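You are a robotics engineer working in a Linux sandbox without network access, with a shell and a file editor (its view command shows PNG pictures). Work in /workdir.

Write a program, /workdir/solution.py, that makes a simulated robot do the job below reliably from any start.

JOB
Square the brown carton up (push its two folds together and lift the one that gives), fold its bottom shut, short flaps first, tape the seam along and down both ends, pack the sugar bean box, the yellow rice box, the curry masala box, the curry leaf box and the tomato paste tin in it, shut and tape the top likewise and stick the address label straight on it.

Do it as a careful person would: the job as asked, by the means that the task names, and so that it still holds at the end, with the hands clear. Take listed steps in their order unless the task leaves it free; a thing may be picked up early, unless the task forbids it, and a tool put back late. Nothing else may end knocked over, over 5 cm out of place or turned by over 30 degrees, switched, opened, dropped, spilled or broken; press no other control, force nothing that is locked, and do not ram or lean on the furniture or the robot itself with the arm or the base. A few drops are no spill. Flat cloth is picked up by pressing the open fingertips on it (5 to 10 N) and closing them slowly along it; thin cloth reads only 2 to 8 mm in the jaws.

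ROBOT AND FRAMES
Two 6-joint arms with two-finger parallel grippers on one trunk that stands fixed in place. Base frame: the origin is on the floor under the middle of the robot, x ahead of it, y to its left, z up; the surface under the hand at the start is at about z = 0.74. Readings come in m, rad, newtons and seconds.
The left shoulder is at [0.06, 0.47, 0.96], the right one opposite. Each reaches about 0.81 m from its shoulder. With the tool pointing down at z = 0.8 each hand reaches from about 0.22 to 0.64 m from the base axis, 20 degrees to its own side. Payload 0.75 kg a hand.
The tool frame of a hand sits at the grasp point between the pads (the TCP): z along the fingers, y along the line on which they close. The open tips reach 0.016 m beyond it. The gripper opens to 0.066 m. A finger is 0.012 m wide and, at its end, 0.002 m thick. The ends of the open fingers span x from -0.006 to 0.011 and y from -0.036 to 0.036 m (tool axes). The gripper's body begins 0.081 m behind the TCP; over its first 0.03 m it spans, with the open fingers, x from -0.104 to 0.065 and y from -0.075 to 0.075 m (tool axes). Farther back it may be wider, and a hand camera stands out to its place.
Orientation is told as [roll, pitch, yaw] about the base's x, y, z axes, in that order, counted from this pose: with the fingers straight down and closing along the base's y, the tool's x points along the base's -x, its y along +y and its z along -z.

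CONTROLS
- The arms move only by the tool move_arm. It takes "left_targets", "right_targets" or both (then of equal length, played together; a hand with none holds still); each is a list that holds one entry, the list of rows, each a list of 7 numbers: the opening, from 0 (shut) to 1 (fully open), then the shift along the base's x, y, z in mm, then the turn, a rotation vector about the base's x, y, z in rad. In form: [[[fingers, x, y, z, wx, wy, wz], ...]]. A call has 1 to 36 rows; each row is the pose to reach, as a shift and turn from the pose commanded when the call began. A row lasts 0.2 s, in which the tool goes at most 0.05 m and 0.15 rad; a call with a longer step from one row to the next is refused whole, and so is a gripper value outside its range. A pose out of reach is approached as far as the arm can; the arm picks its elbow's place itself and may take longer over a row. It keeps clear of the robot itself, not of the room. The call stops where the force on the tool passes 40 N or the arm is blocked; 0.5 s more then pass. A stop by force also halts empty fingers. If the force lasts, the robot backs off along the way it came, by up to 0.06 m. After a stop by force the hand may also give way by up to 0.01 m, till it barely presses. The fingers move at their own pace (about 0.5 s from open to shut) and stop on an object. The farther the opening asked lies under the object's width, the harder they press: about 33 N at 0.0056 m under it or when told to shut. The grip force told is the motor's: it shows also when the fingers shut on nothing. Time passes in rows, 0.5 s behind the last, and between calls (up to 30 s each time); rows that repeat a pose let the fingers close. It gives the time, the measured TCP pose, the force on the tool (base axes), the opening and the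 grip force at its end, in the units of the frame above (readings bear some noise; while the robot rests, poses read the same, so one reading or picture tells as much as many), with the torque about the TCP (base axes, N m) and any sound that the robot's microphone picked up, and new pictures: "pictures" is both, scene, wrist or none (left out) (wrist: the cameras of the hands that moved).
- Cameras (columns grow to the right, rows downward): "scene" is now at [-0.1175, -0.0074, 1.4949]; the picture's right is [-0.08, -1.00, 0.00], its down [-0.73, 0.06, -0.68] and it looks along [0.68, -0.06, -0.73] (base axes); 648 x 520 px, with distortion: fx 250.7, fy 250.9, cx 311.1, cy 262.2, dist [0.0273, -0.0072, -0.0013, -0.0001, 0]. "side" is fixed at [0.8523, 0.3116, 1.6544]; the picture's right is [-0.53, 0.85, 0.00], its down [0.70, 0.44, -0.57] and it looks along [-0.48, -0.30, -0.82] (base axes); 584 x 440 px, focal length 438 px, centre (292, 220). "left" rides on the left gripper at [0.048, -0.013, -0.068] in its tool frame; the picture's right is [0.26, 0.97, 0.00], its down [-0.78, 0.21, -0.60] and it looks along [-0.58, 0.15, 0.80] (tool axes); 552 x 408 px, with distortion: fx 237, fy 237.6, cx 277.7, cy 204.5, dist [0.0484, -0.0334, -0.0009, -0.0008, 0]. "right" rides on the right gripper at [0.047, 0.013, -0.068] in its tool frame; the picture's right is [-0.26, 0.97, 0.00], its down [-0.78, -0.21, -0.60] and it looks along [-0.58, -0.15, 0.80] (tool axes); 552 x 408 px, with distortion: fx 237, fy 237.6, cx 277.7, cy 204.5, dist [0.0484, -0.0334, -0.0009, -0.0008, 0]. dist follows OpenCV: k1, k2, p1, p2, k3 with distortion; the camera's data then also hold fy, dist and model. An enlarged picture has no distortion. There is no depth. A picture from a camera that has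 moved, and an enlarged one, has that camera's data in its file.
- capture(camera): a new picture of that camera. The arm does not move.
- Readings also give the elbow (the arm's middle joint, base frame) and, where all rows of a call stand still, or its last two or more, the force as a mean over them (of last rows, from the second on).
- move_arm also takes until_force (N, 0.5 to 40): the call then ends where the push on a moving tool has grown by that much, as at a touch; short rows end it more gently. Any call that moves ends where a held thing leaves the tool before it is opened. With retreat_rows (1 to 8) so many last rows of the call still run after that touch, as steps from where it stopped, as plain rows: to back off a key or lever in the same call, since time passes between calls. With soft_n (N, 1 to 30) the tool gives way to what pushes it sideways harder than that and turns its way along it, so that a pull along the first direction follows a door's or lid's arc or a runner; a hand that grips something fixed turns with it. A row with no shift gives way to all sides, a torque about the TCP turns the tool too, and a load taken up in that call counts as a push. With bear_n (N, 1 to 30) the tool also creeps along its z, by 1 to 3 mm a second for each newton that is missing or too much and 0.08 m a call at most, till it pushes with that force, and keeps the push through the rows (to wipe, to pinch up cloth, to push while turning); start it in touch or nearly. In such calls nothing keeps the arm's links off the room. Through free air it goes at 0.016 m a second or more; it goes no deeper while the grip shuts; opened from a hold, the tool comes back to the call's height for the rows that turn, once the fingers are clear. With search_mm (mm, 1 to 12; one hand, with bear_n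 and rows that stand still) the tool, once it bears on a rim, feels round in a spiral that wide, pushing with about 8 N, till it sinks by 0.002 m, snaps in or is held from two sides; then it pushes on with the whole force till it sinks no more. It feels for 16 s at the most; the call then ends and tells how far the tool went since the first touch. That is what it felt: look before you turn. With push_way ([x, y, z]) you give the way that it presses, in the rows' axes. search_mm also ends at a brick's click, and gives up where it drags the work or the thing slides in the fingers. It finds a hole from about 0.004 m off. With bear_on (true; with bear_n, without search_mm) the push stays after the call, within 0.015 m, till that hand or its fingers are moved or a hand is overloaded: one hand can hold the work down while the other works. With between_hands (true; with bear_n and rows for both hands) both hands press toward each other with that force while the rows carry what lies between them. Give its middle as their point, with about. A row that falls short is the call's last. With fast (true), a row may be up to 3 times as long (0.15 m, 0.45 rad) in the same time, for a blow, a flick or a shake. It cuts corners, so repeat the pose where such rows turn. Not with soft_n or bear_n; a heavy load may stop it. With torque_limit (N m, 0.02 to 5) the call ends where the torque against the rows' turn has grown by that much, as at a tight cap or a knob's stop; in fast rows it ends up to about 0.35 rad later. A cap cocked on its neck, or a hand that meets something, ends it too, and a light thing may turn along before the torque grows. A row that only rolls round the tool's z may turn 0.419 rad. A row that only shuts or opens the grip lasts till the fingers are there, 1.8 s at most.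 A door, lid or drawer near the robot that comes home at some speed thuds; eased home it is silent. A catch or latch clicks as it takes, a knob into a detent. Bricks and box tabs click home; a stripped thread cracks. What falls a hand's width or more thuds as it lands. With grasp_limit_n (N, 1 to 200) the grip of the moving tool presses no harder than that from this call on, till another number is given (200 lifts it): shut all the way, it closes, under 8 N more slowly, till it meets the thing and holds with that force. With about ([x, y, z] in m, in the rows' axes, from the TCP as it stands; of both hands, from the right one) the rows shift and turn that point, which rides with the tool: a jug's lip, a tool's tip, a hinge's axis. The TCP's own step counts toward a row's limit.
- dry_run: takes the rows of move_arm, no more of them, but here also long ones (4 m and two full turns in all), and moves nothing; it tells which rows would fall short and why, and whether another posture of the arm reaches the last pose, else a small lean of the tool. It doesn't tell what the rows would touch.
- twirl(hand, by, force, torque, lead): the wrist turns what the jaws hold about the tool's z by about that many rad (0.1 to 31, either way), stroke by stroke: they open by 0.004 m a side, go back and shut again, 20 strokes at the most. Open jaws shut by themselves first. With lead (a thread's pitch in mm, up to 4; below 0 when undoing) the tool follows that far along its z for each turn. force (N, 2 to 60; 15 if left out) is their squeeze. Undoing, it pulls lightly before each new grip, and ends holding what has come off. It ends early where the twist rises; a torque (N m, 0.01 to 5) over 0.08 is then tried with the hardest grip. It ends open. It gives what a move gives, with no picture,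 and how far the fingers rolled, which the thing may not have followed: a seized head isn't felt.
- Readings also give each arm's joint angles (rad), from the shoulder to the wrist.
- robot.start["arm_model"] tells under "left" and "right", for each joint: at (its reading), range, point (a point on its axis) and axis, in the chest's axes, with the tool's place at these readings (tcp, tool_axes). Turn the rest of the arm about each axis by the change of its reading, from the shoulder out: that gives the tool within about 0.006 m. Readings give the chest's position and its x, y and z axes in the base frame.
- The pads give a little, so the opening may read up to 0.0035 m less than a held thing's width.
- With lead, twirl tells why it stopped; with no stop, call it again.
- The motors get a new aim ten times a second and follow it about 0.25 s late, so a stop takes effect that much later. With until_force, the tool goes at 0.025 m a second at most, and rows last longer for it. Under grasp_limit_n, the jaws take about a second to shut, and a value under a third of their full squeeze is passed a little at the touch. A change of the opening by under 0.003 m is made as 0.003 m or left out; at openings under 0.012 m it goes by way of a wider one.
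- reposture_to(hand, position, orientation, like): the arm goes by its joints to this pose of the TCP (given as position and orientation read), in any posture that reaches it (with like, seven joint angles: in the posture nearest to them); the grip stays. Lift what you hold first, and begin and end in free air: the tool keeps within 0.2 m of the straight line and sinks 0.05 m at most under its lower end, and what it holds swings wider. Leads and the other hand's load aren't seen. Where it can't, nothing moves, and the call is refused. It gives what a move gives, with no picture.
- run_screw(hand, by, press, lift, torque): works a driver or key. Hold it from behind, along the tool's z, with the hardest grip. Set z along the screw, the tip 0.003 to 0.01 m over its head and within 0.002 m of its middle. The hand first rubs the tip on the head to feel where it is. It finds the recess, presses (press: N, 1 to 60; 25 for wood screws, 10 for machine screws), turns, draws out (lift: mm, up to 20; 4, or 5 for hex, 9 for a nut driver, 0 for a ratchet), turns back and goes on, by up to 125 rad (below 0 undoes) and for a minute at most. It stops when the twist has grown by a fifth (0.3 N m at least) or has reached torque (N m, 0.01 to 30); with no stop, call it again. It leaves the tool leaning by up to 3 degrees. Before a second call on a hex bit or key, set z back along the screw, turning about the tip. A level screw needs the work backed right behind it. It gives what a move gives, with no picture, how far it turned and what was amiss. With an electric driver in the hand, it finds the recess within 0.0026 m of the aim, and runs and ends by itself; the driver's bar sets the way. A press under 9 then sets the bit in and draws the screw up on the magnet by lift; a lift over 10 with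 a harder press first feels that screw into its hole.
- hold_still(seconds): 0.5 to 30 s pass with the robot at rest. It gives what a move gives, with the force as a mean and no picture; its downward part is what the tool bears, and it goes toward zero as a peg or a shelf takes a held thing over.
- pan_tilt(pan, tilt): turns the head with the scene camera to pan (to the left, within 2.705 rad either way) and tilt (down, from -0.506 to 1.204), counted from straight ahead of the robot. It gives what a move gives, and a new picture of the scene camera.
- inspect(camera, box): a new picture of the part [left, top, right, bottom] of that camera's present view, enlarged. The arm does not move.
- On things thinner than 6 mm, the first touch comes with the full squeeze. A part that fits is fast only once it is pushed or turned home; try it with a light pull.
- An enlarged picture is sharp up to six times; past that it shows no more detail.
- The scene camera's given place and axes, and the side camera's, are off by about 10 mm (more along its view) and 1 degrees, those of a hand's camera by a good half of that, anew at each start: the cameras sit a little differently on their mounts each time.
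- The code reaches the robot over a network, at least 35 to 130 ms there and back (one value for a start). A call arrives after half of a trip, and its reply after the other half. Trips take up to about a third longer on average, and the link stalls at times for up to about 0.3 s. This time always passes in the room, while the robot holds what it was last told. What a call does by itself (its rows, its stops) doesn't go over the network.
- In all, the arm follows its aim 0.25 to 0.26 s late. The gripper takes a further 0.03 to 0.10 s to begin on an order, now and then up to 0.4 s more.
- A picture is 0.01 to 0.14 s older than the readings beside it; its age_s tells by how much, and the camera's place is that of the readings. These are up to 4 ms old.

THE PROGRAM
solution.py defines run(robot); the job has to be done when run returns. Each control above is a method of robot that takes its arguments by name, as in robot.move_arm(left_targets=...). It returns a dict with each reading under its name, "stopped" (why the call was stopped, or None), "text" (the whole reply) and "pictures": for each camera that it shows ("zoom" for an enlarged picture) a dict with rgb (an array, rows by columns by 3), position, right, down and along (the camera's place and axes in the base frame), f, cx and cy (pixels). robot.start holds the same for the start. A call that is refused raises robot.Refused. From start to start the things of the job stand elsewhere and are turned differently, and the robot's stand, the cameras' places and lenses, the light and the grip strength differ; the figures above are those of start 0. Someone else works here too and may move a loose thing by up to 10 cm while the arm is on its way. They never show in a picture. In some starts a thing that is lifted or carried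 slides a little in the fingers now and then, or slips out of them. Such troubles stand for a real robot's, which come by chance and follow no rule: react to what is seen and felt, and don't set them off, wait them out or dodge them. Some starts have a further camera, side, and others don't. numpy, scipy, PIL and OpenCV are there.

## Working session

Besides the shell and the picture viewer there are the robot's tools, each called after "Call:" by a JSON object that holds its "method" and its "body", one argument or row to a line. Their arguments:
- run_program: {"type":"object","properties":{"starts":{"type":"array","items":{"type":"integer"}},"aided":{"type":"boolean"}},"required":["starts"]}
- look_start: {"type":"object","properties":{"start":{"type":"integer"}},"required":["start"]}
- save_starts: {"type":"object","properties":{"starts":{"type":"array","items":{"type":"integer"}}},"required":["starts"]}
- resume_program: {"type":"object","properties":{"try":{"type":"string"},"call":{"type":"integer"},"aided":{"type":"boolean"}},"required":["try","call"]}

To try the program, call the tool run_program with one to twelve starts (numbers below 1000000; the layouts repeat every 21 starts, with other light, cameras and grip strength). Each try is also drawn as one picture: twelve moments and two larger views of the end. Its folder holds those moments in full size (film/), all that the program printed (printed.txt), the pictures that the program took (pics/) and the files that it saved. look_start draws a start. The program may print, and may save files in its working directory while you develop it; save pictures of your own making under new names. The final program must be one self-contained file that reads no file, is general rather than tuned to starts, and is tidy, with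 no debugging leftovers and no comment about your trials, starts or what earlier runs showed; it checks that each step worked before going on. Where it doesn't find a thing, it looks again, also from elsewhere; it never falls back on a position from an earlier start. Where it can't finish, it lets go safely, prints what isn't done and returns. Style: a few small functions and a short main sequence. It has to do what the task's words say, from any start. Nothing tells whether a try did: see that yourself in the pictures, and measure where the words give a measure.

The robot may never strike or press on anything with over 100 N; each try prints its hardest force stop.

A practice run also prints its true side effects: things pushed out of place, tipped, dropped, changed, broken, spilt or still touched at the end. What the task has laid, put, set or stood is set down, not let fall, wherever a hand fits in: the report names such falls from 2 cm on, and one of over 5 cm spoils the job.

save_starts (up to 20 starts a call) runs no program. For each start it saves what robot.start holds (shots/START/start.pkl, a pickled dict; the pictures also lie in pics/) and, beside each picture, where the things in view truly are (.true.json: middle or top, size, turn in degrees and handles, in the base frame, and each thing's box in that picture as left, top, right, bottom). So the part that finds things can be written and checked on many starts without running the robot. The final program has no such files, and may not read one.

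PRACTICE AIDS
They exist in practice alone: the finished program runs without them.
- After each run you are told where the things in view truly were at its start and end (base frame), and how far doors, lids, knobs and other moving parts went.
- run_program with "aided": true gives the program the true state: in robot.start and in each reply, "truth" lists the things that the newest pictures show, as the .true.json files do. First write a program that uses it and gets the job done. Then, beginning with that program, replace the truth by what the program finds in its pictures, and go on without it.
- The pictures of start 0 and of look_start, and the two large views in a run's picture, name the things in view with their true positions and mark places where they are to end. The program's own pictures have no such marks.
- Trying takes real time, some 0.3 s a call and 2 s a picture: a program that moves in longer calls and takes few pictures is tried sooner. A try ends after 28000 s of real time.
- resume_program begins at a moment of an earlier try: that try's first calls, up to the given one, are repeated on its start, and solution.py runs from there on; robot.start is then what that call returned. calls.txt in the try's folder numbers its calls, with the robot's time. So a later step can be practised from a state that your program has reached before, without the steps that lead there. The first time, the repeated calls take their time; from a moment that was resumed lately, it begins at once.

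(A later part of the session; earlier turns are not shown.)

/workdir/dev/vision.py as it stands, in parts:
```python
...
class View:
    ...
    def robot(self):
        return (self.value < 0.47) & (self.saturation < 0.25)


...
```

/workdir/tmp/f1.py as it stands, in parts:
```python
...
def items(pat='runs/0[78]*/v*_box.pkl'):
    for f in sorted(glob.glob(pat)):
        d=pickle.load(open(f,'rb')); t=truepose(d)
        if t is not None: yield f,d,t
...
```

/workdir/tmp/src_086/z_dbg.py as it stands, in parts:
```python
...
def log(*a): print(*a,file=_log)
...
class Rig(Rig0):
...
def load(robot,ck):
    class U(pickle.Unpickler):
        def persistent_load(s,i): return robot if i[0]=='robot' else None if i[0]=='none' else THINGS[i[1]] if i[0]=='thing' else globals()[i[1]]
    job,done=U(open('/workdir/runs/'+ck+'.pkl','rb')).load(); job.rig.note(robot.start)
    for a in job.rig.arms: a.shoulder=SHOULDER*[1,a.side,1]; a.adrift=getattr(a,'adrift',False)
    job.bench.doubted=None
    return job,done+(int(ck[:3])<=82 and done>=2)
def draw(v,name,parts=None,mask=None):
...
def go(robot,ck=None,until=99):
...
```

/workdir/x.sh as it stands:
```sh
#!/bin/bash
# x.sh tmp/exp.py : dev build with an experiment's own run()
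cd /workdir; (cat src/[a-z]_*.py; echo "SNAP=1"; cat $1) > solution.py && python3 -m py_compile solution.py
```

View /workdir/tmp/m1.png

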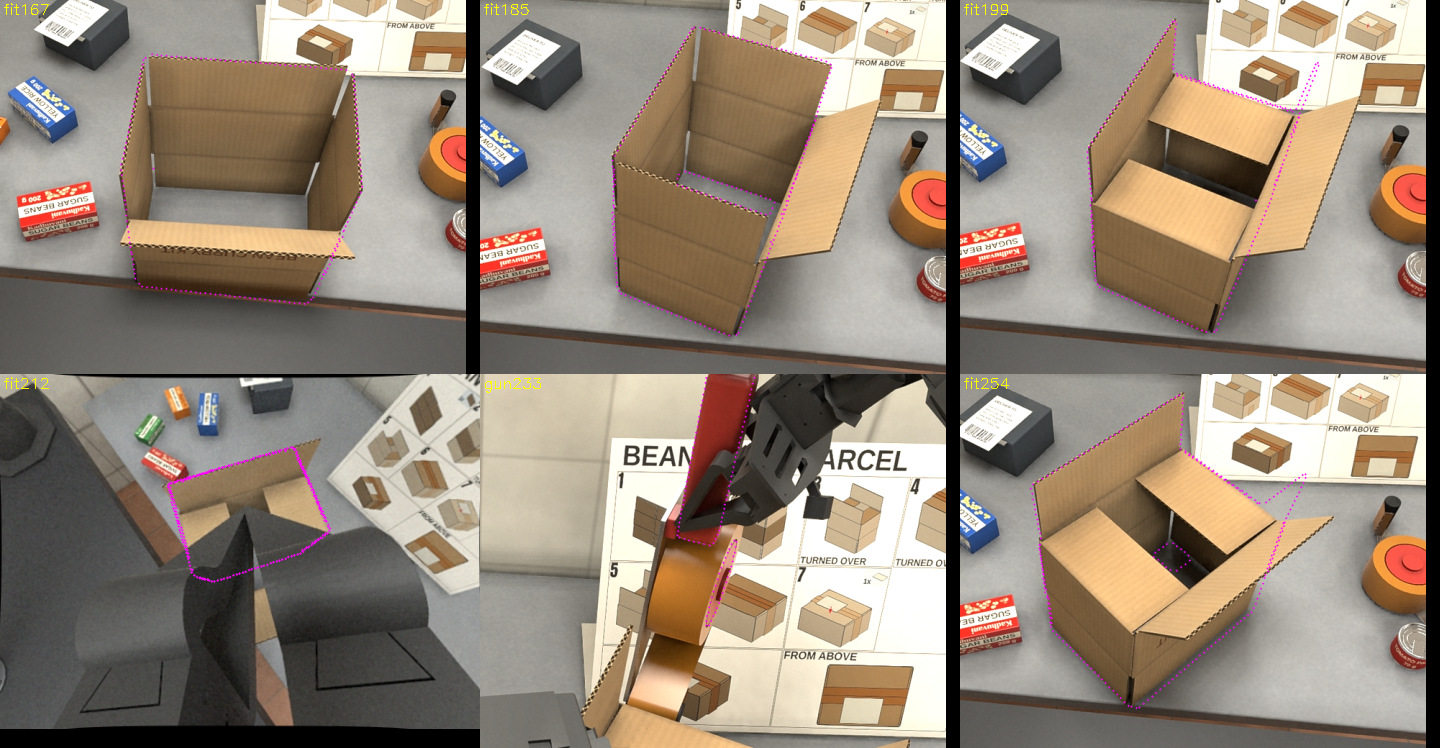

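View /workdir/tmp/m.png

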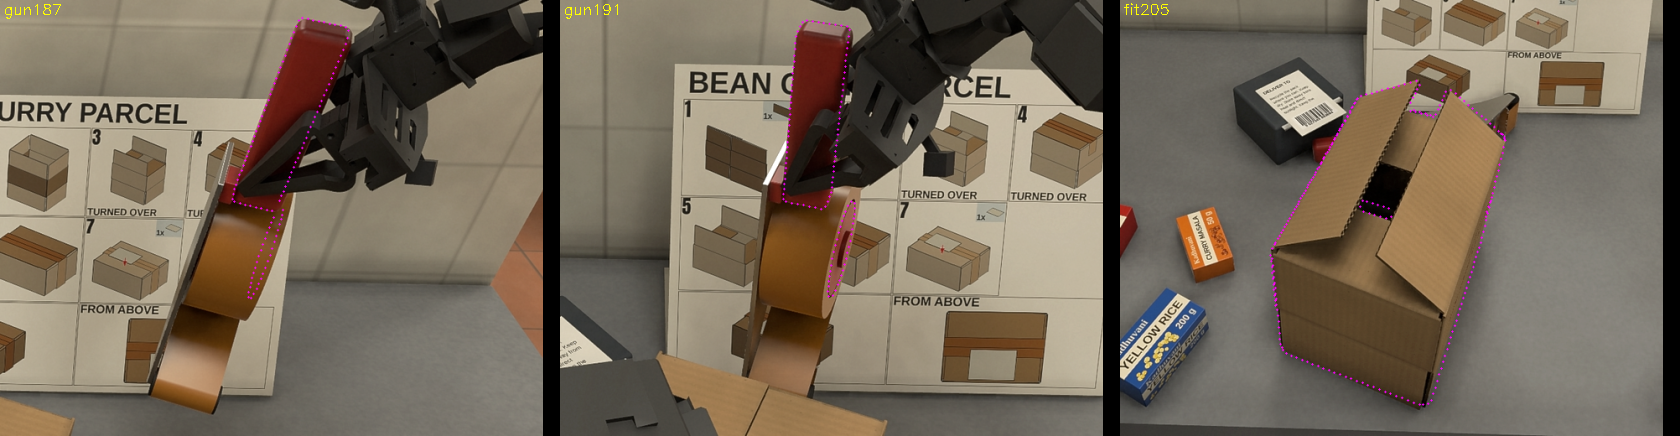

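```bash
cd /workdir && sed -n '1580,1590p' runs/086_start48/solution.py; for n in 46 57 58; do echo "=== $n"; grep -B9 -A12 -m3 -E "STOP.*right hand" runs/086_start$n/log.txt | cut -c1-170 | head -75; done
```

```text
    gun.measure()
    rig.go(gun.arm, *gun.upright(box, -0.04, -0.04, 3), speed=0.1, free=True)
    rig.settle(gun.arm)
    if gun.measure() < 0.3:
        raise Failed('the tape gun does not sit right in the hand')
    rig.sounds = ''
    roll(gun, box, [BEFORE_WALL])
    roll(gun, box, ON_FAR_WALL, box.m, 0.021)
    climb_edge(gun, box)
    if 'rip' not in rig.sounds or 'snap' in rig.sounds:
        raise Failed('the tape did not take hold')
=== 46
  316 (0.226, -0.035, 58.0) [15.  5. -6.] [ 6. -1. -1.] r [-1.4  1.8  0.5]
  317 (0.226, -0.058, 57.0) [15.  5. -6.] [ 7.  0. -2.]  [-1.3  1.7  0.5]
  318 (0.228, -0.058, 50.0) [11.  4. -2.] [ 7.  7. -5.]  [-1.4  1.3  0.1]
  319 (0.231, -0.058, 44.0) [12.  7.  2.] [ 5.  0. -6.]  [-1.6  1.   0.6]
  320 (0.234, -0.058, 38.0) [11.  8.  6.] [ 5.  1. -6.]  [-1.7  0.9  0.4]
  321 (0.238, -0.058, 32.0) [13. 10.  7.] [ 6.  3. -5.]  [-2.1  1.2  0.5]
  322 (0.29, -0.045, 35.0) [-0.  2. -1.] [-3. -7. -6.]  [-0.6 -0.  -0.2]
[323]  text: ['heard: snap']
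  323 (0.31, 0.03, 50.0) [ 1.  1. -1.] [-5. -7. -6.]  [-0.4  0.1 -0.4]
[332]  STOP stopped in row 3 (right hand): the force on the tool passed its limit at 47 N (the readings are from after the stop); the commande
[332] gun [[0.424, -0.409, 0.77], 10.0, 3]
[332] down r p[ 0.377 -0.435  0.767] dp[0 0 0] dR[0. 0. 0.] f[-3  0  4] w0.0227 q[ 0.2  0.6  2.7 -3.   1.1 -0.2]
see upturned [ 0.3902 -0.0577] [160.7  87.8  86.1] 1.33 
[336]  fbf=90 ftf=2 kbf=90 lbf=90 rbf=92 rw=88 ([0.355, -0.137, 0.876], -20.0, 90)
tape 1 [0.24, 0.31, 0.31, 0.29, 0.31, 0.3, 0.02]
tape -1 [0.31, 0.27, 0.27, 0.27, 0.01, -0.0, -0.0]
checkpoint 341 shutting and taping the bottom 551 cpu 37
gun lies [ 0.3426 -0.4416  0.1632] 1 home [ 0.2957 -0.4483  0.1622]
[342] gun [[0.425, -0.411, 0.769], 9.0, 0]
[347] pinch r p[ 0.343 -0.441  0.768] dp[ 0  1 -1] dR[-0.1  0.4 -0.4] f[-4 -1  1] w0.0218 q[ 0.1  0.3  2.4 -0.   0.5 -0. ]
[348] led r p[ 0.296 -0.449  0.769] dp[ 0 -1  0] dR[ 0.2 -0.1  0.2] f[ 4  1 -6] w0.0218 q[ 0.1  0.2  2.5  0.   0.4 -0.1]
[348] gun [[0.378, -0.417, 0.769], 9.0, 0]
--
checkpoint 522 packing the goods 904 cpu 54
see opened [ 0.3861 -0.0286] [159.2 -35.5 -27.3] 1.66 
[523]  ftf=-35 ktf=-29 ltf=-0 rtf=-1 ([0.36, -0.11, 0.792], 159.0, 90)
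[530] held ktf=-29 kw=92 lbf=90 ltf=89 lw=88 rbf=90 rtf=85 rw=88 ([0.36, -0.11, 0.792], 159.0, 90)
[530]  l p[0.33  0.026 0.861] dp[ 3 -1  6] dR[-0.6 -0.8  0. ] f[ 4 -3  7] w0.0 q[ 1.   0.5  1.5  0.   0.8 -0.9]
[530]  r p[ 0.454 -0.035  0.86 ] dp[-1  4  4] dR[ 0.4 -0.6  0.3] f[-8 -7  4] w0.0 q[ 0.9  0.9  0.8 -0.2  1.3  1.3]
[532] far ktf=-29 kw=92 lbf=90 ltf=143 lw=88 rbf=90 rtf=104 rw=88 ([0.36, -0.11, 0.792], 159.0, 90)
[532]  l p[0.331 0.024 0.844] dp[ 4 -3 12] dR[-1.2 -0.9  0.2] f[-2  3 17] w0.0 q[ 1.   0.5  1.6  0.   0.8 -0.9]
[532]  r p[ 0.475 -0.041  0.815] dp[-8  9  2] dR[0.5 0.1 1. ] f[-10  -4   2] w0.0 q[ 0.9  1.   0.8 -0.2  1.3  1.3]
[534]  STOP stopped in row 13 (right hand): the arm was blocked (hand on something outside); the commanded pose is now the measured one
[534] TROUBLE stopped in row 13 (right hand): the arm was blocked (hand on something outside); the commanded pose is now the fold_top:1358 release:1290
[534]  l p[0.331 0.024 0.844] dp[ 4 -3 13] dR[-1.3 -0.9 -0.3] f[1 0 5] w0.0 q[ 1.   0.5  1.6  0.   0.8 -0.9]
[534]  r p[ 0.464 -0.049  0.862] dp[0 0 0] dR[0. 0. 0.] f[2 2 2] w0.0 q[ 0.9  0.9  0.9 -0.2  1.3  1.3]
[535]  ktf=-29 kw=92 lbf=90 ltf=88 lw=88 rbf=90 rtf=104 rw=88 ([0.36, -0.11, 0.792], 159.0, 90)
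see opened [ 0.3811 -0.0243] [160.1 -36.3 -26.4] 1.37 
[546]  ftf=-35 ktf=-29 ltf=88 ([0.355, -0.107, 0.792], 159.0, 90)
[553] held ktf=-29 kw=92 lbf=90 ltf=91 lw=88 rbf=90 rtf=89 rw=88 ([0.355, -0.107, 0.792], 159.0, 90)
[553]  l p[0.323 0.03  0.858] dp[2 0 3] dR[-0.5 -0.5  0. ] f[ 0 -2  4] w0.0 q[ 1.   0.5  1.6  0.   0.8 -0.9]
[553]  r p[ 0.452 -0.031  0.858] dp[1 2 3] dR[ 0.5 -0.6  0. ] f[-5 -4  3] w0.0 q[ 0.9  0.9  0.8 -0.2  1.3  1.3]
[555] far ktf=-29 kw=92 lbf=90 ltf=148 lw=88 rbf=90 rtf=104 rw=88 ([0.355, -0.107, 0.792], 159.0, 90)
[555]  l p[0.324 0.027 0.843] dp[ 3 -3 12] dR[-1.4 -0.8  0. ] f[-1  2 18] w0.0 q[ 1.   0.5  1.6  0.   0.7 -0.9]
[555]  r p[ 0.474 -0.039  0.815] dp[-4  5  2] dR[0.4 0.1 0.4] f[-10  -9   2] w0.0 q[ 0.9  1.   0.8 -0.2  1.3  1.3]
--
[582] pinch r p[ 0.291 -0.447  0.77 ] dp[-3  0  1] dR[ 0.1  0.4 -0. ] f[6 0 0] w0.0218 q[ 0.1  0.2  2.5  0.   0.4 -0.1]
[583] led r p[ 0.333 -0.441  0.769] dp[-1  1  0] dR[-0.   0.2  0.2] f[-7 -2 10] w0.0218 q[ 0.1  0.3  2.4 -0.   0.5 -0.1]
[583] gun [[0.418, -0.409, 0.769], 9.0, 0]
gun lies [ 0.3355 -0.4384  0.1524] 1 home [ 0.2957 -0.4483  0.1622]
gun at hand [ 0.3355 -0.4384  0.1524] [ 0.3358 -0.438   0.148 ] 0.97
[592] gun [[0.418, -0.409, 0.769], 9.0, 0]
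[594] pinch r p[ 0.376 -0.433  0.763] dp[1 0 0] dR[ 0.3 -0.3 -0.3] f[-4 -3  5] w0.023 q[ 0.2  0.4  2.7 -3.   0.8 -0.1]
gun [0.4 0.7 4.3] [-0.1 -5.6 -0. ] 0.45
gun [-0.3  0.1  0.1] [0.1 0.4 0. ] 0.85
[602]  STOP stopped in row 4 (right hand): the arm was blocked; the commanded pose is now the measured one
[605]  STOP stopped in row 4 (right hand): the force on the tool passed its limit at 45 N (the readings are from after the stop); the commande
[611]  STOP stopped in row 3 (right hand): the force on the tool passed its limit at 57 N (the readings are from after the stop); the commande
[611] gun [[0.411, -0.394, 0.773], 12.0, 10]
[611] down r p[ 0.371 -0.422  0.772] dp[0 0 0] dR[0. 0. 0.] f[ 2  2 13] w0.0218 q[ 0.2  0.6  2.8 -3.1  1.2 -0.2]
[614] TROUBLE stopped in row 4 (right hand): the arm was blocked; the commanded pose is now the measured one tape_shut:1648 start_tape:1586 roll:1554 to:1549
[614]  l p[0.334 0.42  1.049] dp[ 4  0 -1] dR[ 0.3 -0.1 -0.3] f[ 0  0 -1] w0.0659 q[ 0.2 -0.3  1.9 -0.   1.5  0.2]
[614]  r p[ 0.331 -0.419  1.045] dp[ 1  1 -5] dR[-0.4  0.8  0.6] f[ 1  1 -4] w0.0528 q[ 0.2 -0.3  1.9 -0.   1.5  0.2]
[615]  ftf=53 ktf=53 kw=92 ltf=91 lw=88 ([0.307, -0.097, 0.792], 151.0, 90)
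see closing [ 0.3421 -0.0202] [151.3  85.7  51.5] 1.85 
[616]  ftf=53 ktf=53 kw=92 ltf=91 lw=88 ([0.307, -0.097, 0.792], 151.0, 90)
[623] held fbf=90 ftf=86 kbf=90 ktf=86 kw=92 ltf=91 rtf=90 rw=88 ([0.307, -0.097, 0.792], 151.0, 90)
[623]  l p[0.366 0.015 0.861] dp[ 2 -5  3] dR[-1.  -0.1 -0.5] f[ 0 -2  6] w0.0 q[0.8 0.7 1.4 0.8 1.  1.4]
=== 57
see upturned [ 0.3913 -0.0547] [159.   94.3  46.8] 1.54 
[194]  fbf=50 ftf=1 kbf=47 kw=92 lbf=92 rbf=90 rw=88 ([0.362, -0.136, 0.876], -22.0, 90)
[198] hold l p[ 0.315 -0.028  0.945] dp[ 2 -4 17] dR[-1.5 -1.1 -0.1] f[ 1 -6 20] w0.0645 q[ 1.2  0.6  1.1 -0.2  1.2 -2.3]
gun lies [ 0.4957 -0.4378  0.2125] 1 home [ 0.4957 -0.4379  0.2121]
gun at hand [ 0.4957 -0.4378  0.2125] [ 0.4953 -0.437   0.2052] 0.98
[204] gun [[0.579, -0.408, 0.769], 12.0, 0]
[208] pinch r p[ 0.538 -0.431  0.768] dp[ 3 -1  5] dR[-0.1 -0.5 -0. ] f[-1  0 -1] w0.0217 q[ 0.   0.6  2.1 -0.4 -0.3 -2.9]
gun [-1.4  0.7  5.6] [-0.1 -5.2 -0.1] 0.35
gun [-0.5 -0.3 -2.8] [ 0.   0.2 -0. ] 0.79
[216]  STOP stopped in row 5 (right hand): the arm was blocked; the commanded pose is now the measured one
[225] gun [[0.576, -0.406, 0.77], 12.0, 1]
[225] down r p[ 0.534 -0.428  0.77 ] dp[0 1 3] dR[-0.6 -0.3  0.5] f[ 6 -1 -5] w0.0217 q[ 0.   0.6  2.2 -0.3 -0.6 -3. ]
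[228] TROUBLE stopped in row 5 (right hand): the arm was blocked; the commanded pose is now the measured one tape_shut:1648 start_tape:1586 roll:1554 to:1549
[228]  l p[0.332 0.42  1.049] dp[ 2  0 -1] dR[ 0.1  0.5 -0.4] f[1 0 0] w0.066 q[ 0.2 -0.3  1.9  0.   1.5  0.2]
[228]  r p[ 0.331 -0.421  1.044] dp[ 1 -1 -6] dR[-0.4  0.9  0.4] f[ 0 -1 -4] w0.0527 q[ 0.2 -0.3  1.9 -0.   1.5  0.2]
[229]  fbf=53 ftf=2 kbf=53 lbf=92 rbf=90 rtf=0 rw=88 ([0.317, -0.131, 0.876], -29.0, 90)
see upturned [ 0.3573 -0.0551] [152.8  96.1  54.1] 1.56 
[230]  fbf=53 ftf=2 kbf=53 kw=92 lbf=92 rbf=90 rtf=0 ([0.317, -0.131, 0.876], -29.0, 90)
[237] held fbf=85 ftf=2 kbf=87 ktf=1 kw=92 lbf=92 lw=88 rbf=90 ([0.317, -0.131, 0.876], -29.0, 90)
[237]  l p[ 0.374 -0.019  0.946] dp[-4 -5  5] dR[-0.8  0.1 -0.1] f[ 2 -5  6] w0.0 q[0.8 0.7 1.1 0.7 1.2 1.7]
[237]  r p[ 0.338 -0.094  0.947] dp[1 3 5] dR[ 1.  -0.7 -0.3] f[1 4 7] w0.0 q[0.9 0.1 2.  0.4 0.4 2.6]
see upturned [ 0.3589 -0.0547] [152.6  95.7  54.7] 1.61 
=== 58
see upturned [ 0.4129 -0.0599] [163.4  92.4  60.6] 1.61 
[333]  fbf=90 ftf=1 kbf=90 lbf=92 rbf=91 rw=88 ([0.377, -0.145, 0.876], -17.0, 90)
[337] hold l p[ 0.332 -0.039  0.944] dp[ 0 -3 16] dR[-1.2 -1.3 -0. ] f[-2 -2 22] w0.0661 q[ 1.2  0.7  1.  -0.2  1.3 -2.2]
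gun lies [ 0.3354 -0.358   0.09  ] 1 home [ 0.3119 -0.3645  0.1172]
gun at hand [ 0.3354 -0.358   0.09  ] [ 0.3329 -0.3486  0.0137] 0.75
[343] gun [[0.414, -0.338, 0.769], 5.0, 0]
[347] pinch r p[ 0.377 -0.352  0.762] dp[ 2  2 -1] dR[ 0.1 -0.3 -0.1] f[-3 -3  3] w0.022 q[ 0.5  0.5  2.6 -2.7  0.7 -0. ]
gun [ 0.5  0.4 -0.8] [-0.1  1.4 -0.1] 0.39
gun [-2.8 -0.3 -3.1] [0.1 1.6 0.1] 0.6
[356]  STOP stopped in row 4 (right hand): the force on the tool passed its limit at 40 N (the readings are from after the stop); the commande
[357]  STOP stopped in row 7 (right hand): the arm was blocked; the commanded pose is now the measured one
[358]  STOP stopped in row 5 (right hand): the arm was blocked; the commanded pose is now the measured one
[359]  STOP stopped in row 8 (right hand): the arm was blocked; the commanded pose is now the measured one
[366] gun [[0.414, -0.337, 0.769], 7.0, 0]
[366] down r p[ 0.377 -0.356  0.762] dp[-2  1  0] dR[ 0.1 -0.1  0.2] f[ 2  2 -8] w0.022 q[ 0.5  0.5  2.6 -2.7  0.8 -0. ]
[372] TROUBLE stopped in row 4 (right hand): the force on the tool passed its limit at 40 N (the readings are from after the tape_shut:1648 start_tape:1586 roll:1554 to:1
[372]  l p[0.333 0.419 1.05 ] dp[ 3 -1  0] dR[ 0.3  0.2 -0.7] f[ 5 -1  2] w0.0661 q[ 0.2 -0.3  1.9 -0.   1.5  0.2]
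[372]  r p[ 0.328 -0.42   1.053] dp[-2  0  3] dR[ 0.2 -0.6  0.1] f[-2  0 -2] w0.0528 q[ 0.2 -0.3  1.9  0.   1.5  0.2]
[373]  fbf=90 ftf=2 kbf=90 lbf=92 rbf=91 rw=88 ([0.37, -0.145, 0.876], -17.0, 90)
see upturned [ 0.4053 -0.0592] [162.9  91.5  82. ] 1.75 
[374]  fbf=90 ftf=2 kbf=90 lbf=92 rbf=91 rw=88 ([0.37, -0.145, 0.876], -17.0, 90)
[381] held fbf=90 kbf=90 ktf=-0 kw=92 lbf=92 lw=88 rbf=91 rw=88 ([0.37, -0.144, 0.876], -17.0, 90)
[381]  l p[ 0.419 -0.016  0.942] dp[ 1 -1  1] dR[-0.4  0.2  0.1] f[ 6 -7  4] w0.0 q[0.7 0.7 1.  0.7 1.2 1.8]
[381]  r p[ 0.393 -0.101  0.944] dp[1 2 3] dR[ 0.5 -0.1 -0.4] f[1 2 9] w0.0 q[0.7 0.2 1.9 0.7 0.6 2.1]
```

```bash
cd /workdir && ls runs/086_start48/film runs/086_start48/pics | head -80 | tr '\n' ' '; sed -n '1,200p' runs/086_start41/log.txt | awk '/room/{f=1} /checkpoint .* standing it up/{f=0} f' | tail -22 | cut -c1-200
```

```text
runs/086_start48/film: 00_0s.png 01_29s.png 02_55s.png 03_92s.png 04_116s.png 05_161s.png 06_200s.png 07_250s.png 08_310s.png 09_409s.png 10_473s.png 11_512s.png  runs/086_start48/pics: 000_left.json 000_left.png 000_right.json 000_right.png 000_scene.json 000_scene.png 000_side.json 000_side.png 003_zoom.json 003_zoom.png 004_zoom.json 004_zoom.png 007_left.json 007_left.png 009_left.json 009_left.png 011_left.json 011_left.png 013_left.json 013_left.png 016_left.json 016_left.png 018_left.json 018_left.png 020_left.json 020_left.png 023_left.json 023_left.png 025_left.json 025_left.png 027_left.json 027_left.png 029_left.json 029_left.png 032_left.json 032_left.png 036_right.json 036_right.png 038_right.json 038_right.png 040_right.json 040_right.png 042_right.json 042_right.png 045_right.json 045_right.png 047_right.json 047_right.png 049_right.json 049_right.png 052_right.json 052_right.png 054_right.json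 054_right.png 057_right.json 057_right.png 059_right.json 059_right.png 061_right.json 061_right.png 064_zoom.json 064_zoom.png 068_zoom.json 068_zoom.png 069_zoom.json 0.002 0.0184 [-0.0001 -0.0002 -0.0023] [-1.7  5.6 19.1] [ -0.1 -22.3   6. ]
[138] 28: 0.0104 l p[0.281 0.15  0.754] dp[0 7 0] dR[0.5 0.1 0.2] f[-2 12 12] w0.0 q[0.9 0.4 2.2 0.6 0.3 2.1]
[138] 28: 0.0104 r p[ 0.367 -0.256  0.833] dp[ 7 -8  1] dR[-0.5 -0.7 -0.6] f[  2 -10  -2] w0.0 q[0.5 0.3 2.1 0.4 0.8 1.6]
[138]  fbf=0 kw=153 lbf=0 ltf=0 lw=27 rbf=-0 rtf=-0 rw=27 ([0.325, 0.026, 0.742], -79.0, 0)
[139] 87 l p[0.287 0.104 0.776] dp[-2  5 -6] dR[ 0.9  0.5 -0.2] f[ 1  1 -4] w0.0 q[0.9 0.4 2.2 1.5 0.3 1.3]
[139] 87 r p[ 0.349 -0.165  0.925] dp[4 0 9] dR[ 0.8 -0.7 -0.8] f[-2 -5  9] w0.0 q[0.7 0.2 1.8 0.3 1.  2. ]
[139]  kbf=0 kw=86 lbf=0 ltf=0 lw=94 rbf=-0 rtf=-0 rw=94 ([0.335, -0.023, 0.756], -77.0, 7)
[142] 135 r p[ 0.325 -0.042  0.877] dp[3 1 9] dR[ 0.9 -0.7 -0.4] f[-3 -9 11] w0.0 q[0.9 0.5 1.5 0.3 0.9 2.2]
[142]  fbf=0 ftf=0 kbf=-0 ktf=0 kw=45 rbf=-0 rtf=-0 rw=135 ([0.341, -0.026, 0.742], -80.0, 0)
see tube [ 0.3386 -0.0237] [-80.6] 1.81 
[147]  kbf=-0 kw=87 ltf=0 lw=93 rbf=-0 rtf=-0 rw=93 ([0.34, -0.03, 0.742], -80.0, 0)
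checkpoint 147 squaring the carton up 216 cpu 12
see tube [ 0.3388 -0.0239] [-80.6] 1.79 
[148]  kbf=-0 kw=87 ltf=0 lw=93 rbf=-0 rtf=-0 rw=93 ([0.34, -0.03, 0.742], -80.0, 0)
pitch 33 0.295
[160] pinch l p[0.207 0.076 0.866] dp[ 0 -1  2] dR[-0.5 -0.2  0.2] f[ 0 -2  0] w0.0023 q[ 1.6  0.6  1.8 -1.   1.3  2.3]
[160] pinch r p[ 0.247 -0.163  0.864] dp[0 0 1] dR[ 0.3 -0.   0.4] f[0 5 0] w0.0027 q[ 1.5  0.3  2.4 -1.5  1.   2.5]
[161] carried l p[0.33  0.096 0.996] dp[ 0 -1  6] dR[-0.7 -0.3 -0.1] f[ 8 -6 11] w0.0023 q[0.8 0.7 0.9 0.4 2.  0.9]
[161] carried r p[ 0.333 -0.147  0.995] dp[ 3 -1  5] dR[ 1.1  0.  -0.1] f[ 8  4 15] w0.0023 q[0.7 0.5 1.2 0.4 1.9 0.7]
[161]  fbf=-47 kbf=-2 kw=92 lbf=-1 lw=88 rbf=-2 rtf=1 rw=88 ([0.216, -0.024, 0.871], -88.0, 84)
see upturned [ 0.3133 -0.0272] [89.2  0.3  2.1] 1.36 
[166]  kbf=-1 lbf=-1 ltf=-0 lw=87 rbf=-1 rtf=0 rw=87 ([0.227, -0.023, 0.872], -88.0, 89)
```

```bash
cd /workdir && diff tmp/src_082/e_tape.py src/e_tape.py | cut -c1-170; diff tmp/src_082/a_core.py src/a_core.py | cut -c1-170; grep -h -A1 -E "^gun \[" runs/086_*/log.txt | grep -E "\(-0.016" | cut -c1-120
```

```text
7a8,9
> 
> # Places of the roller: along the seam, above it, the handle's lean, and a shift and cant that offset the arm's sideways give.
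9,15c11,16
< ON_FAR_WALL = ((0.016, -0.04, 3), (0.016, -0.012, 3))
< AT_FAR_EDGE = (0.011, 0.001, 5)
< ON_SEAM = ((0.02, -0.011, 10), (0.08, -0.011, 10), (0.16, -0.011, 15), (0.24, -0.011, 25))
< ROUND_NEAR_EDGE = ((0.256, -0.002, 25), (0.27, -0.004, 30), (0.274, -0.008, 45), (0.266, -0.016, 58), (0.248, -0.016, 58))
< ON_NEAR_WALL = ((0.226, -0.018, 58), (0.226, -0.035, 58), (0.226, -0.058, 57),
<                 (0.228, -0.058, 50), (0.231, -0.058, 44), (0.234, -0.058, 38), (0.238, -0.058, 32))
< OFF_WALL = ((0.29, -0.045, 35), (0.31, 0.03, 50))
---
> ON_FAR_WALL = [(0.016, up, 3, 0.004) for up in (-0.04, -0.012)]
> ON_SEAM = [(along, -0.011, lean, -0.006, cant) for along, lean, cant in ((0.08, 10, 3.3), (0.16, 15, 3.3), (0.24, 25, 2.5))]
> ROUND_NEAR_EDGE = [(0.256, -0.002, 25), (0.27, -0.004, 30), (0.274, -0.008, 45), (0.266, -0.016, 58), (0.248, -0.016, 58)]
> ON_NEAR_WALL = [(0.226, -0.018, 58), (0.226, -0.035, 58), (0.226, -0.058, 57),
>                 (0.228, -0.058, 50), (0.231, -0.058, 44), (0.234, -0.058, 38), (0.238, -0.058, 32)]
> OFF_WALL = [(0.29, -0.045, 35), (0.31, 0.03, 50)]
51c52
<         ways = [[(p, R @ about_z(about)) for p, R in [(way[0][0] + 0.06 * Z, way[0][1])] + way] for about in (0, np.pi)]
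---
>         ways = [[(p, R @ about_z(about)) for p, R in [(way[0][0] - 0.06 * way[0][1][:, 2], way[0][1])] + way] for about in (0, np.pi)]
66c67
<         length, start = 0.283, on_table([vec(-0.04, 0, GUN_LEVEL)], self.pose)[0]
---
>         arm, length, start = self.arm, 0.283, on_table([vec(-0.04, 0, GUN_LEVEL)], self.pose)[0]
71,72c72,75
<         middle, spin = vec(*(start + arc[0][0])[:2] / 2, high), wrap(goal[2] + half_turn - self.pose[2])
<         self.lead_by_handle([hand(start, self.pose[2]), hand(vec(*start[:2], high), self.pose[2])]
---
>         lifted, middle = (arm.within(vec(*at[:2], high), 0.45) for at in (start, (start + arc[0][0]) / 2))
>         stretch = np.arcsin(min(norm(start - arm.within(start, 0.55)) / 0.2, 0.7)) * np.cross(arm.outward(start), Z)
>         spin = wrap(goal[2] + half_turn - self.pose[2])
>         self.lead_by_handle([(start, turn(stretch) @ hand(start, self.pose[2])[1]), hand(lifted, self.pose[2])]
78c81
<         if self.side < 0 or abs(wrap(goal[2] - self.pose[2])) > 0.7:
---
>         if self.side < 0 or abs(wrap(goal[2] - self.pose[2])) > 0.7 or norm((self.pose - self.arm.shoulder)[:2]) > 0.56:
89,92c92,95
<     def upright(self, box, along, up, lean):
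<         """The tool pose for a place of the roller, counted from the far end of the seam, and a lean of the handle."""
<         axes = rot(box.w, -lean) @ np.column_stack([-Z, -box.m, -box.w])
<         return self.tool_pose(box.at(along - 0.122, 0, up + 0.0025) - axes @ ROLLER, axes)
---
>     def upright(self, box, along, up, lean, across=0.0, cant=0.0):
>         """The tool pose for a place of the roller, counted from the far end of the seam."""
>         axes = rot(box.m, cant) @ rot(box.w, -lean) @ np.column_stack([-Z, -box.m, -box.w])
>         return self.tool_pose(box.at(along - 0.122, across, up + 0.0025) - axes @ ROLLER, axes)
195,196c198,200
<     """Roll round the far edge; the soft arm may hang low, so go higher until the roller is over it."""
<     roll(gun, box, [AT_FAR_EDGE])
---
>     """Roll from where the far wall is felt onto the seam; the soft arm may hang low, so go higher until the roller is over the edge."""
>     wall = (gun.roller(gun.arm.p, gun.arm.R) - box.at(-0.122)) @ box.m
>     roll(gun, box, [(wall + 0.014, 0.001, 5)])
198c202
<         roll(gun, box, [(0.013, up, 8)])
---
>         roll(gun, box, [(wall + 0.019, up, 8)])
200c204
<             return
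---
>             return roll(gun, box, [(wall + 0.03, *ON_SEAM[0][1:]), ON_SEAM[0]], -Z, 0.017)
217d220
<     roll(gun, box, ON_SEAM[:2], -Z, 0.016)
229c232
<     roll(gun, box, ON_SEAM[1:], -Z, 0.017)
---
>     roll(gun, box, ON_SEAM, -Z, 0.017)
161a162,165
>     def within(self, at, radius):
>         """A point, drawn in level to so far from the shoulder if it lies farther."""
>         return at - max((at - self.shoulder) @ self.outward(at) - radius, 0) * self.outward(at)
> 
387c391,392
<         above = vec(p[0], p[1], max(height, p[2]))
---
>         wrist = vec(p[0], p[1], max(height, p[2])) - 0.2 * R[:, 2]
>         above = arm.within(wrist, np.sqrt(0.59 ** 2 - (wrist - arm.shoulder)[2] ** 2)) + 0.2 * R[:, 2]
392c397
<             self.glide(arm, vec(arm.aim_p[0], arm.aim_p[1], height), arm.aim_R)
---
>             self.glide(arm, vec(*arm.aim_p[:2], height), arm.aim_R)
  234 (-0.016, -0.04, 3.0) [-1.  1.  1.] [-10.  11.   0.]  [ 0.2 -0.   0.1]
  294 (-0.016, -0.04, 3.0) [-1.  1. -0.] [-10.  10.   0.]  [-0.  -0.3  0.1]
  650 (-0.016, -0.04, 3.0) [-2.  1.  1.] [-4.  6. -5.]  [ 0.  -0.2 -0.1]
  264 (-0.016, -0.04, 3.0) [-0. -0. -2.] [-7.  8. -2.]  [ 0.1 -0.1 -0.1]
  278 (-0.016, -0.04, 3.0) [-0.  1.  2.] [-11.  11.   0.]  [-0.3 -0.3 -0.1]
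  248 (-0.016, -0.04, 3.0) [-0.  1.  1.] [-10.  12.   0.]  [ 0.1 -0.4  0.3]
  601 (-0.016, -0.04, 3.0) [-1.  0. -0.] [-8. 10. -3.]  [-0.  -0.  -0.5]
  188 (-0.016, -0.04, 3.0) [-0.  1. -1.] [-10.  11.   0.]  [0.  0.  0.2]
  417 (-0.016, -0.04, 3.0) [ 0.  0. -1.] [-8. 10. -3.]  [-0.   0.2  0.2]
  244 (-0.016, -0.04, 3.0) [ 2. -0.  1.] [-10.  12.   1.]  [ 0.  -0.   0.3]
  472 (-0.016, -0.04, 3.0) [-3.  2.  4.] [-10.  10.  -2.]  [-0.1 -0.5  0.1]
  203 (-0.016, -0.04, 3.0) [ 1. -0. -0.] [-9. 11. -1.]  [0.2 0.1 0.2]
  444 (-0.016, -0.04, 3.0) [-1.  1.  1.] [-7. 10. -4.]  [-0.3 -0.4  0. ]
  206 (-0.016, -0.04, 3.0) [ 0. -0.  1.] [-10.  11.  -0.]  [ 0.3 -0.1  0.1]
  458 (-0.016, -0.04, 3.0) [-0. -1. -1.] [-8. 10. -3.]  [ 0.3 -0.1 -0.1]
  193 (-0.016, -0.04, 3.0) [-0.  1. -2.] [-11.  12.   0.]  [-0. -0.  0.]
  417 (-0.016, -0.04, 3.0) [ 1.  1. -1.] [-9. 11. -3.]  [ 0.1 -0.  -0.2]
```

```bash
cd /workdir && cat > tmp/x3.py <<'E'
def run(robot):
    r=robot.start
    print({k:r[k] for k in r if k.startswith(('left_','right_'))})
    for cam in ('scene','side','right','left'):
        try:
            r=robot.capture(camera=cam)
            for t in r.get('truth') or []:
                if any(w in t['name'] for w in ('gun','leaflet')) or t['name']=='brown carton': print(cam,t)
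        except Exception as e: print(cam,e)
    robot.inspect(camera='scene',box=[260,130,460,290])
E
./x.sh tmp/x3.py; sed -n '183,204p' runs/086_start48/calls.txt
```

```text
183 277.2 s move_arm
184 278.8 s move_arm
185 282.8 s move_arm
186 287.6 s move_arm
187 287.7 s inspect
188 290.2 s move_arm
189 291.1 s move_arm
190 292.1 s move_arm
191 292.2 s inspect
192 293.6 s move_arm
193 296.0 s move_arm
194 297.6 s move_arm
195 299.4 s move_arm
196 301.1 s move_arm
197 302.3 s move_arm
198 303.7 s move_arm
199 305.1 s move_arm
200 306.5 s move_arm
201 307.8 s move_arm
202 310.5 s reposture_to
203 312.5 s reposture_to
204 312.6 s capture
```

Call:
{"method": "resume_program", "body": {
  "try": "086_start48",
  "call": 192,
  "aided": true
}}

```text
start 48: the program ran to its end; ended at 294 s after 5 calls; force stops 1, the hardest at 40 N; side effects: pk carton back bottom is still touched; pk carton front bottom is still touched; pk gun is still touched; picture: runs/087_start48/film.png
truly, at the start (base frame, m): brown carton middle [0.37, -0.054, 0.742], turned -84.0 degrees; sugar bean box middle [0.46, 0.331, 0.761], turned -103.0 degrees; brown carton inside top [0.325, -0.058, 0.828], turned -84.0 degrees; yellow rice box middle [0.296, 0.207, 0.761], turned -29.0 degrees; curry masala box middle [0.44, 0.176, 0.755], turned 24.0 degrees; curry leaf box middle [0.283, 0.305, 0.754], turned -5.0 degrees; tomato paste tin middle [0.26, -0.394, 0.759], turned -61.0 degrees; address label middle [0.645, 0.067, 0.815], turned -51.0 degrees; brown carton left wall middle [0.366, -0.019, 0.749], turned to 2.0 degrees (shut 90.0, open 0.0); brown carton front bottom flap middle [0.276, -0.063, 0.742], turned to 0.0 degrees (shut 90.0, open 0.0);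 brown carton left bottom flap middle [0.277, -0.028, 0.749], turned to 0.0 degrees (shut 90.0, open 0.0); brown carton back wall middle [0.386, -0.223, 0.752], turned to 178.0 degrees (shut 90.0, open 0.0); brown carton back bottom flap middle [0.293, -0.232, 0.752], turned to 0.0 degrees (shut 90.0, open 0.0); brown carton front top flap middle [0.463, -0.045, 0.742], turned to 0.0 degrees (shut 90.0, open 0.0); brown carton left top flap middle [0.456, -0.01, 0.749], turned to 0.0 degrees (shut 90.0, open 0.0); brown carton back top flap middle [0.479, -0.214, 0.752], turned to 0.0 degrees (shut 90.0, open 0.0)
truly, at the end (base frame, m): brown carton middle [0.359, -0.133, 0.876], turned -21.0 degrees; sugar bean box middle [0.46, 0.331, 0.761], turned -103.0 degrees; brown carton inside top [0.39, -0.052, 0.921], turned -21.0 degrees; yellow rice box middle [0.296, 0.207, 0.761], turned -29.0 degrees; curry masala box middle [0.44, 0.176, 0.755], turned 24.0 degrees; curry leaf box middle [0.283, 0.305, 0.754], turned -5.0 degrees; tomato paste tin middle [0.26, -0.394, 0.759], turned -61.0 degrees; address label middle [0.645, 0.067, 0.815], turned -51.0 degrees; brown carton left bottom flap middle [0.319, -0.026, 0.922], turned to 91.5 degrees (shut 90.0, open 0.0); red tape gun middle [0.577, -0.114, 0.974], turned -112.0 degrees; brown carton left wall middle [0.279, -0.009, 0.876], turned to 87.7 degrees (shut 90.0, open 0.0); brown carton front bottom flap middle [0.374, -0.092, 0.928], turned to 88.8 degrees (shut 90.0, open 0.0); brown carton back bottom flap middle [0.412, -0.013, 0.927], turned to 90.2 degrees (shut 90.0, open 0.0); brown carton back wall middle [0.427, 0.027, 0.876], turned to 92.3 degrees (shut 90.0, open 0.0); brown carton right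 bottom flap middle [0.467, -0.079, 0.922], turned to 91.0 degrees (shut 90.0, open 0.0); brown carton right wall middle [0.507, -0.096, 0.876], turned to 87.7 degrees (shut 90.0, open 0.0)
truly, parts that move: brown carton left wall turns from 90 (shut) to 0 (open) degrees: 2 at the start, 2 to 135 on the way, 87.7 at the end; brown carton front bottom flap turns from 90 (shut) to 0 (open) degrees: 0 at the start, -0.2 to 89.2 on the way, 88.8 at the end; brown carton left bottom flap turns from 90 (shut) to 0 (open) degrees: 0 at the start, -2.8 to 151.3 on the way, 91.5 at the end; brown carton back wall turns from 90 (shut) to 0 (open) degrees: 178 at the start, 45 to 178 on the way, 92.3 at the end; brown carton back bottom flap turns from 90 (shut) to 0 (open) degrees: 0 at the start, -1.1 to 90.3 on the way, 90.2 at the end; brown carton front top flap turns from 90 (shut) to 0 (open) degrees: 0 at the start, -0.9 to 2.7 on the way, 1.6 at the end; brown carton left top flap turns from 90 (shut) to 0 (open) degrees: 0 at the start, 0 to 0 on the way, 0 at the end; brown carton back top flap turns from 90 (shut) to 0 (open) degrees: 0 at the start, 0 to 3.3 on the way, 0.5 at the end
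{'left_position': [0.3173, -0.0271, 0.946], 'left_orientation': [0.007, 0.347, 2.794], 'left_contact_force': [-0.8, 0.2, 5.6], 'left_torque': [0.14, 0.03, 0.07], 'left_gripper_width': 0.0651, 'left_grip_force': 0.1, 'left_joint angles': [1.182, 0.581, 0.0, 1.14, -0.271, 1.19, -2.238], 'left_elbow': [0.141, 0.272, 1.178], 'right_position': [0.5659, -0.1037, 1.0273], 'right_orientation': [0.059, -0.621, 1.182], 'right_contact_force': [-9.0, -5.0, -8.5], 'right_torque': [0.18, -0.05, -0.1], 'right_gripper_width': 0.0217, 'right_grip_force': 30.5, 'right_joint angles': [0.494, 0.703, 0.0, 0.738, 0.45, 1.264, -0.749], 'right_elbow': [0.271, -0.357, 1.1499]}
scene {'name': 'brown carton', 'centre': [0.359, -0.133, 0.876], 'size': [0.24, 0.101, 0.004], 'yaw': -21.0, 'tilt': 90, 'foot_top_z': [0.826, 0.927]}
scene {'name': 'red tape gun', 'centre': [0.576, -0.114, 0.974], 'size': [0.307, 0.125, 0.058], 'yaw': -112.0, 'tilt': 86, 'foot_top_z': [0.819, 1.13], 'handles': [[0.563, -0.102, 1.068]]}
side {'name': 'brown carton', 'centre': [0.359, -0.133, 0.876], 'size': [0.24, 0.101, 0.004], 'yaw': -21.0, 'tilt': 90, 'foot_top_z': [0.826, 0.927]}
side {'name': 'red tape gun', 'centre': [0.576, -0.114, 0.974], 'size': [0.307, 0.125, 0.058], 'yaw': -112.0, 'tilt': 86, 'foot_top_z': [0.819, 1.13], 'handles': [[0.563, -0.102, 1.068]]}
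right {'name': 'brown carton', 'centre': [0.359, -0.133, 0.876], 'size': [0.24, 0.101, 0.004], 'yaw': -21.0, 'tilt': 90, 'foot_top_z': [0.826, 0.927]}
right {'name': 'red tape gun', 'centre': [0.576, -0.114, 0.974], 'size': [0.307, 0.125, 0.058], 'yaw': -112.0, 'tilt': 86, 'foot_top_z': [0.819, 1.13], 'handles': [[0.563, -0.102, 1.068]]}
left {'name': 'brown carton', 'centre': [0.359, -0.133, 0.876], 'size': [0.24, 0.101, 0.004], 'yaw': -21.0, 'tilt': 90, 'foot_top_z': [0.826, 0.927]}
left {'name': 'red tape gun', 'centre': [0.576, -0.114, 0.974], 'size': [0.307, 0.125, 0.058], 'yaw': -112.0, 'tilt': 86, 'foot_top_z': [0.819, 1.13], 'handles': [[0.563, -0.102, 1.068]]}
```

```bash
cd /workdir; ls runs/087_start48/pics; python3 mont.py 087_start48 '' 3 600
```

```text
227_scene.json
227_scene.png
228_side.json
228_side.png
229_right.json
229_right.png
230_left.json
230_left.png
231_zoom.json
231_zoom.png
/workdir/runs/087_start48 5
```

View /workdir/tmp/m.png

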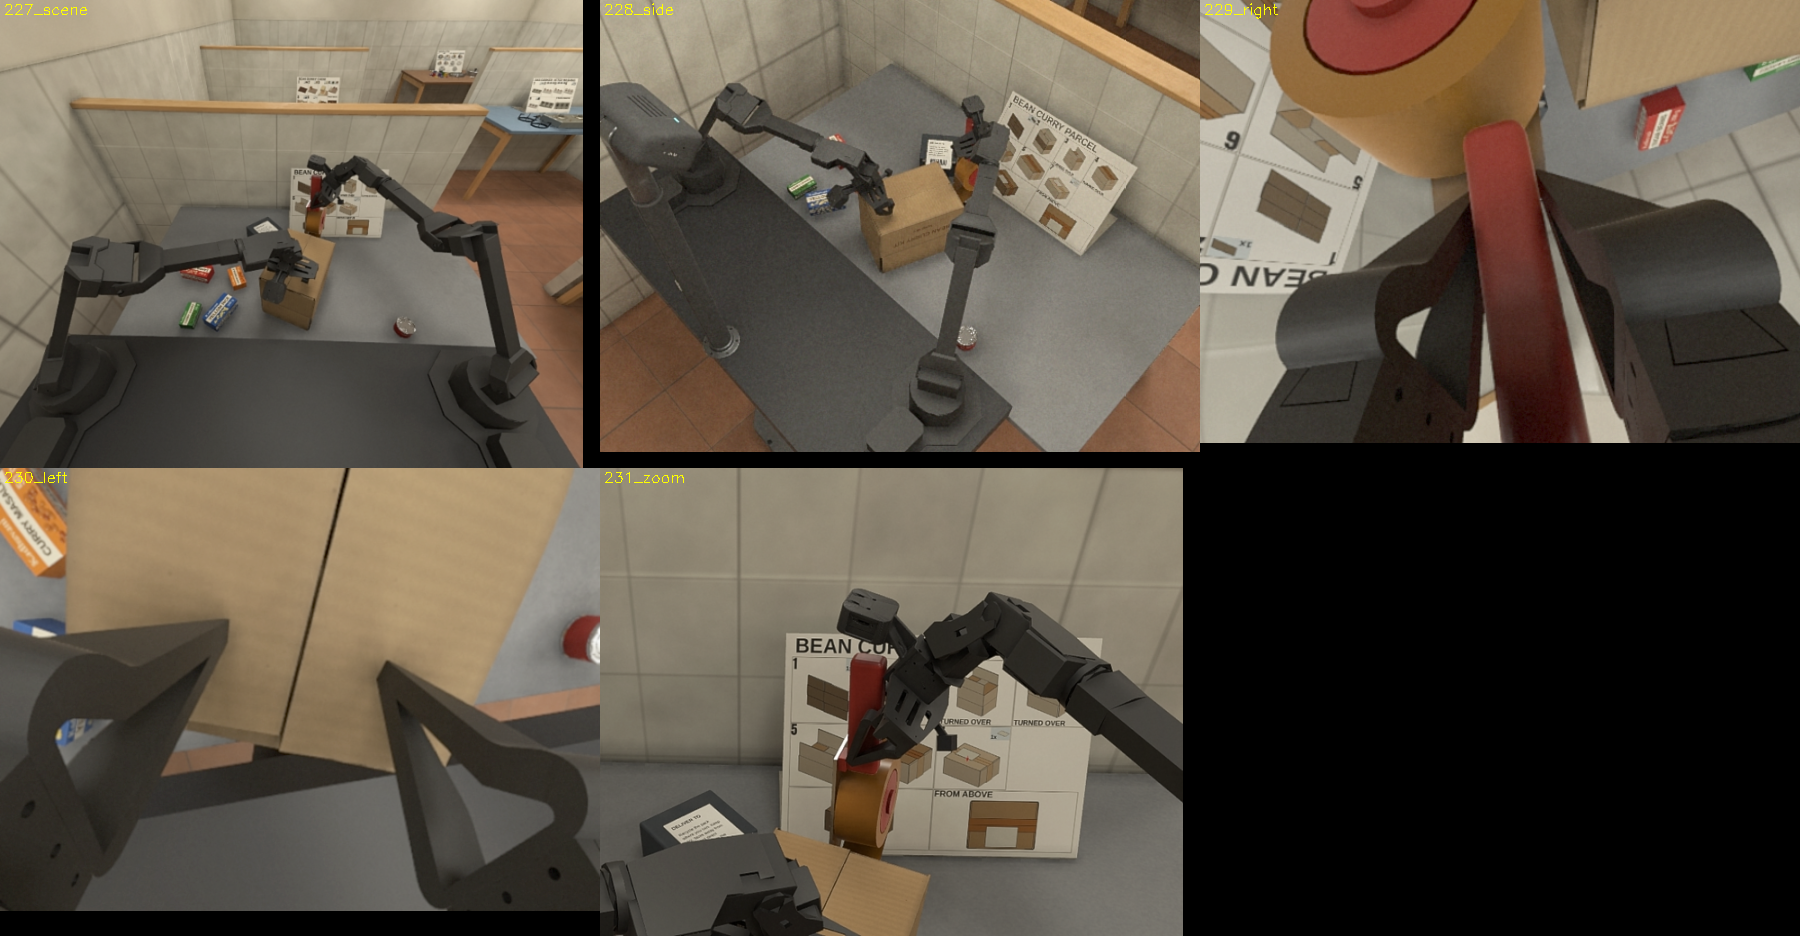

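```bash
cd /workdir && cat > tmp/x3.py <<'E'
_call=Rig.call
def call(s,name,**kw):
    r=_call(s,name,**kw)
    if s.n>=184:
        log('>>',s.n,name,{k:np.round(v[0][-1],3).tolist()+[len(v[0])] for k,v in kw.items() if 'targets' in k},r.get('right_position'),r.get('right_contact_force'),r.get('right_joint angles'),s.right.trim.round(3),s.right.aim_p.round(3),s.right.adrift)
    if s.n>=194: raise SystemExit
    return r
Rig.call=call
SNAP=0
def run(robot):
    try: go(robot,'086_start48/ck158',5)
    except SystemExit: pass
E
./x.sh tmp/x3.py; sed -i 's/return job,done+(int(ck\[:3\])<=82 and done>=2)/return job,done+(int(ck[:3])<=82 and done>=2)/' src/z_dbg.py; tail -3 solution.py
```

```text
def run(robot):
    try: go(robot,'086_start48/ck158',5)
    except SystemExit: pass
```

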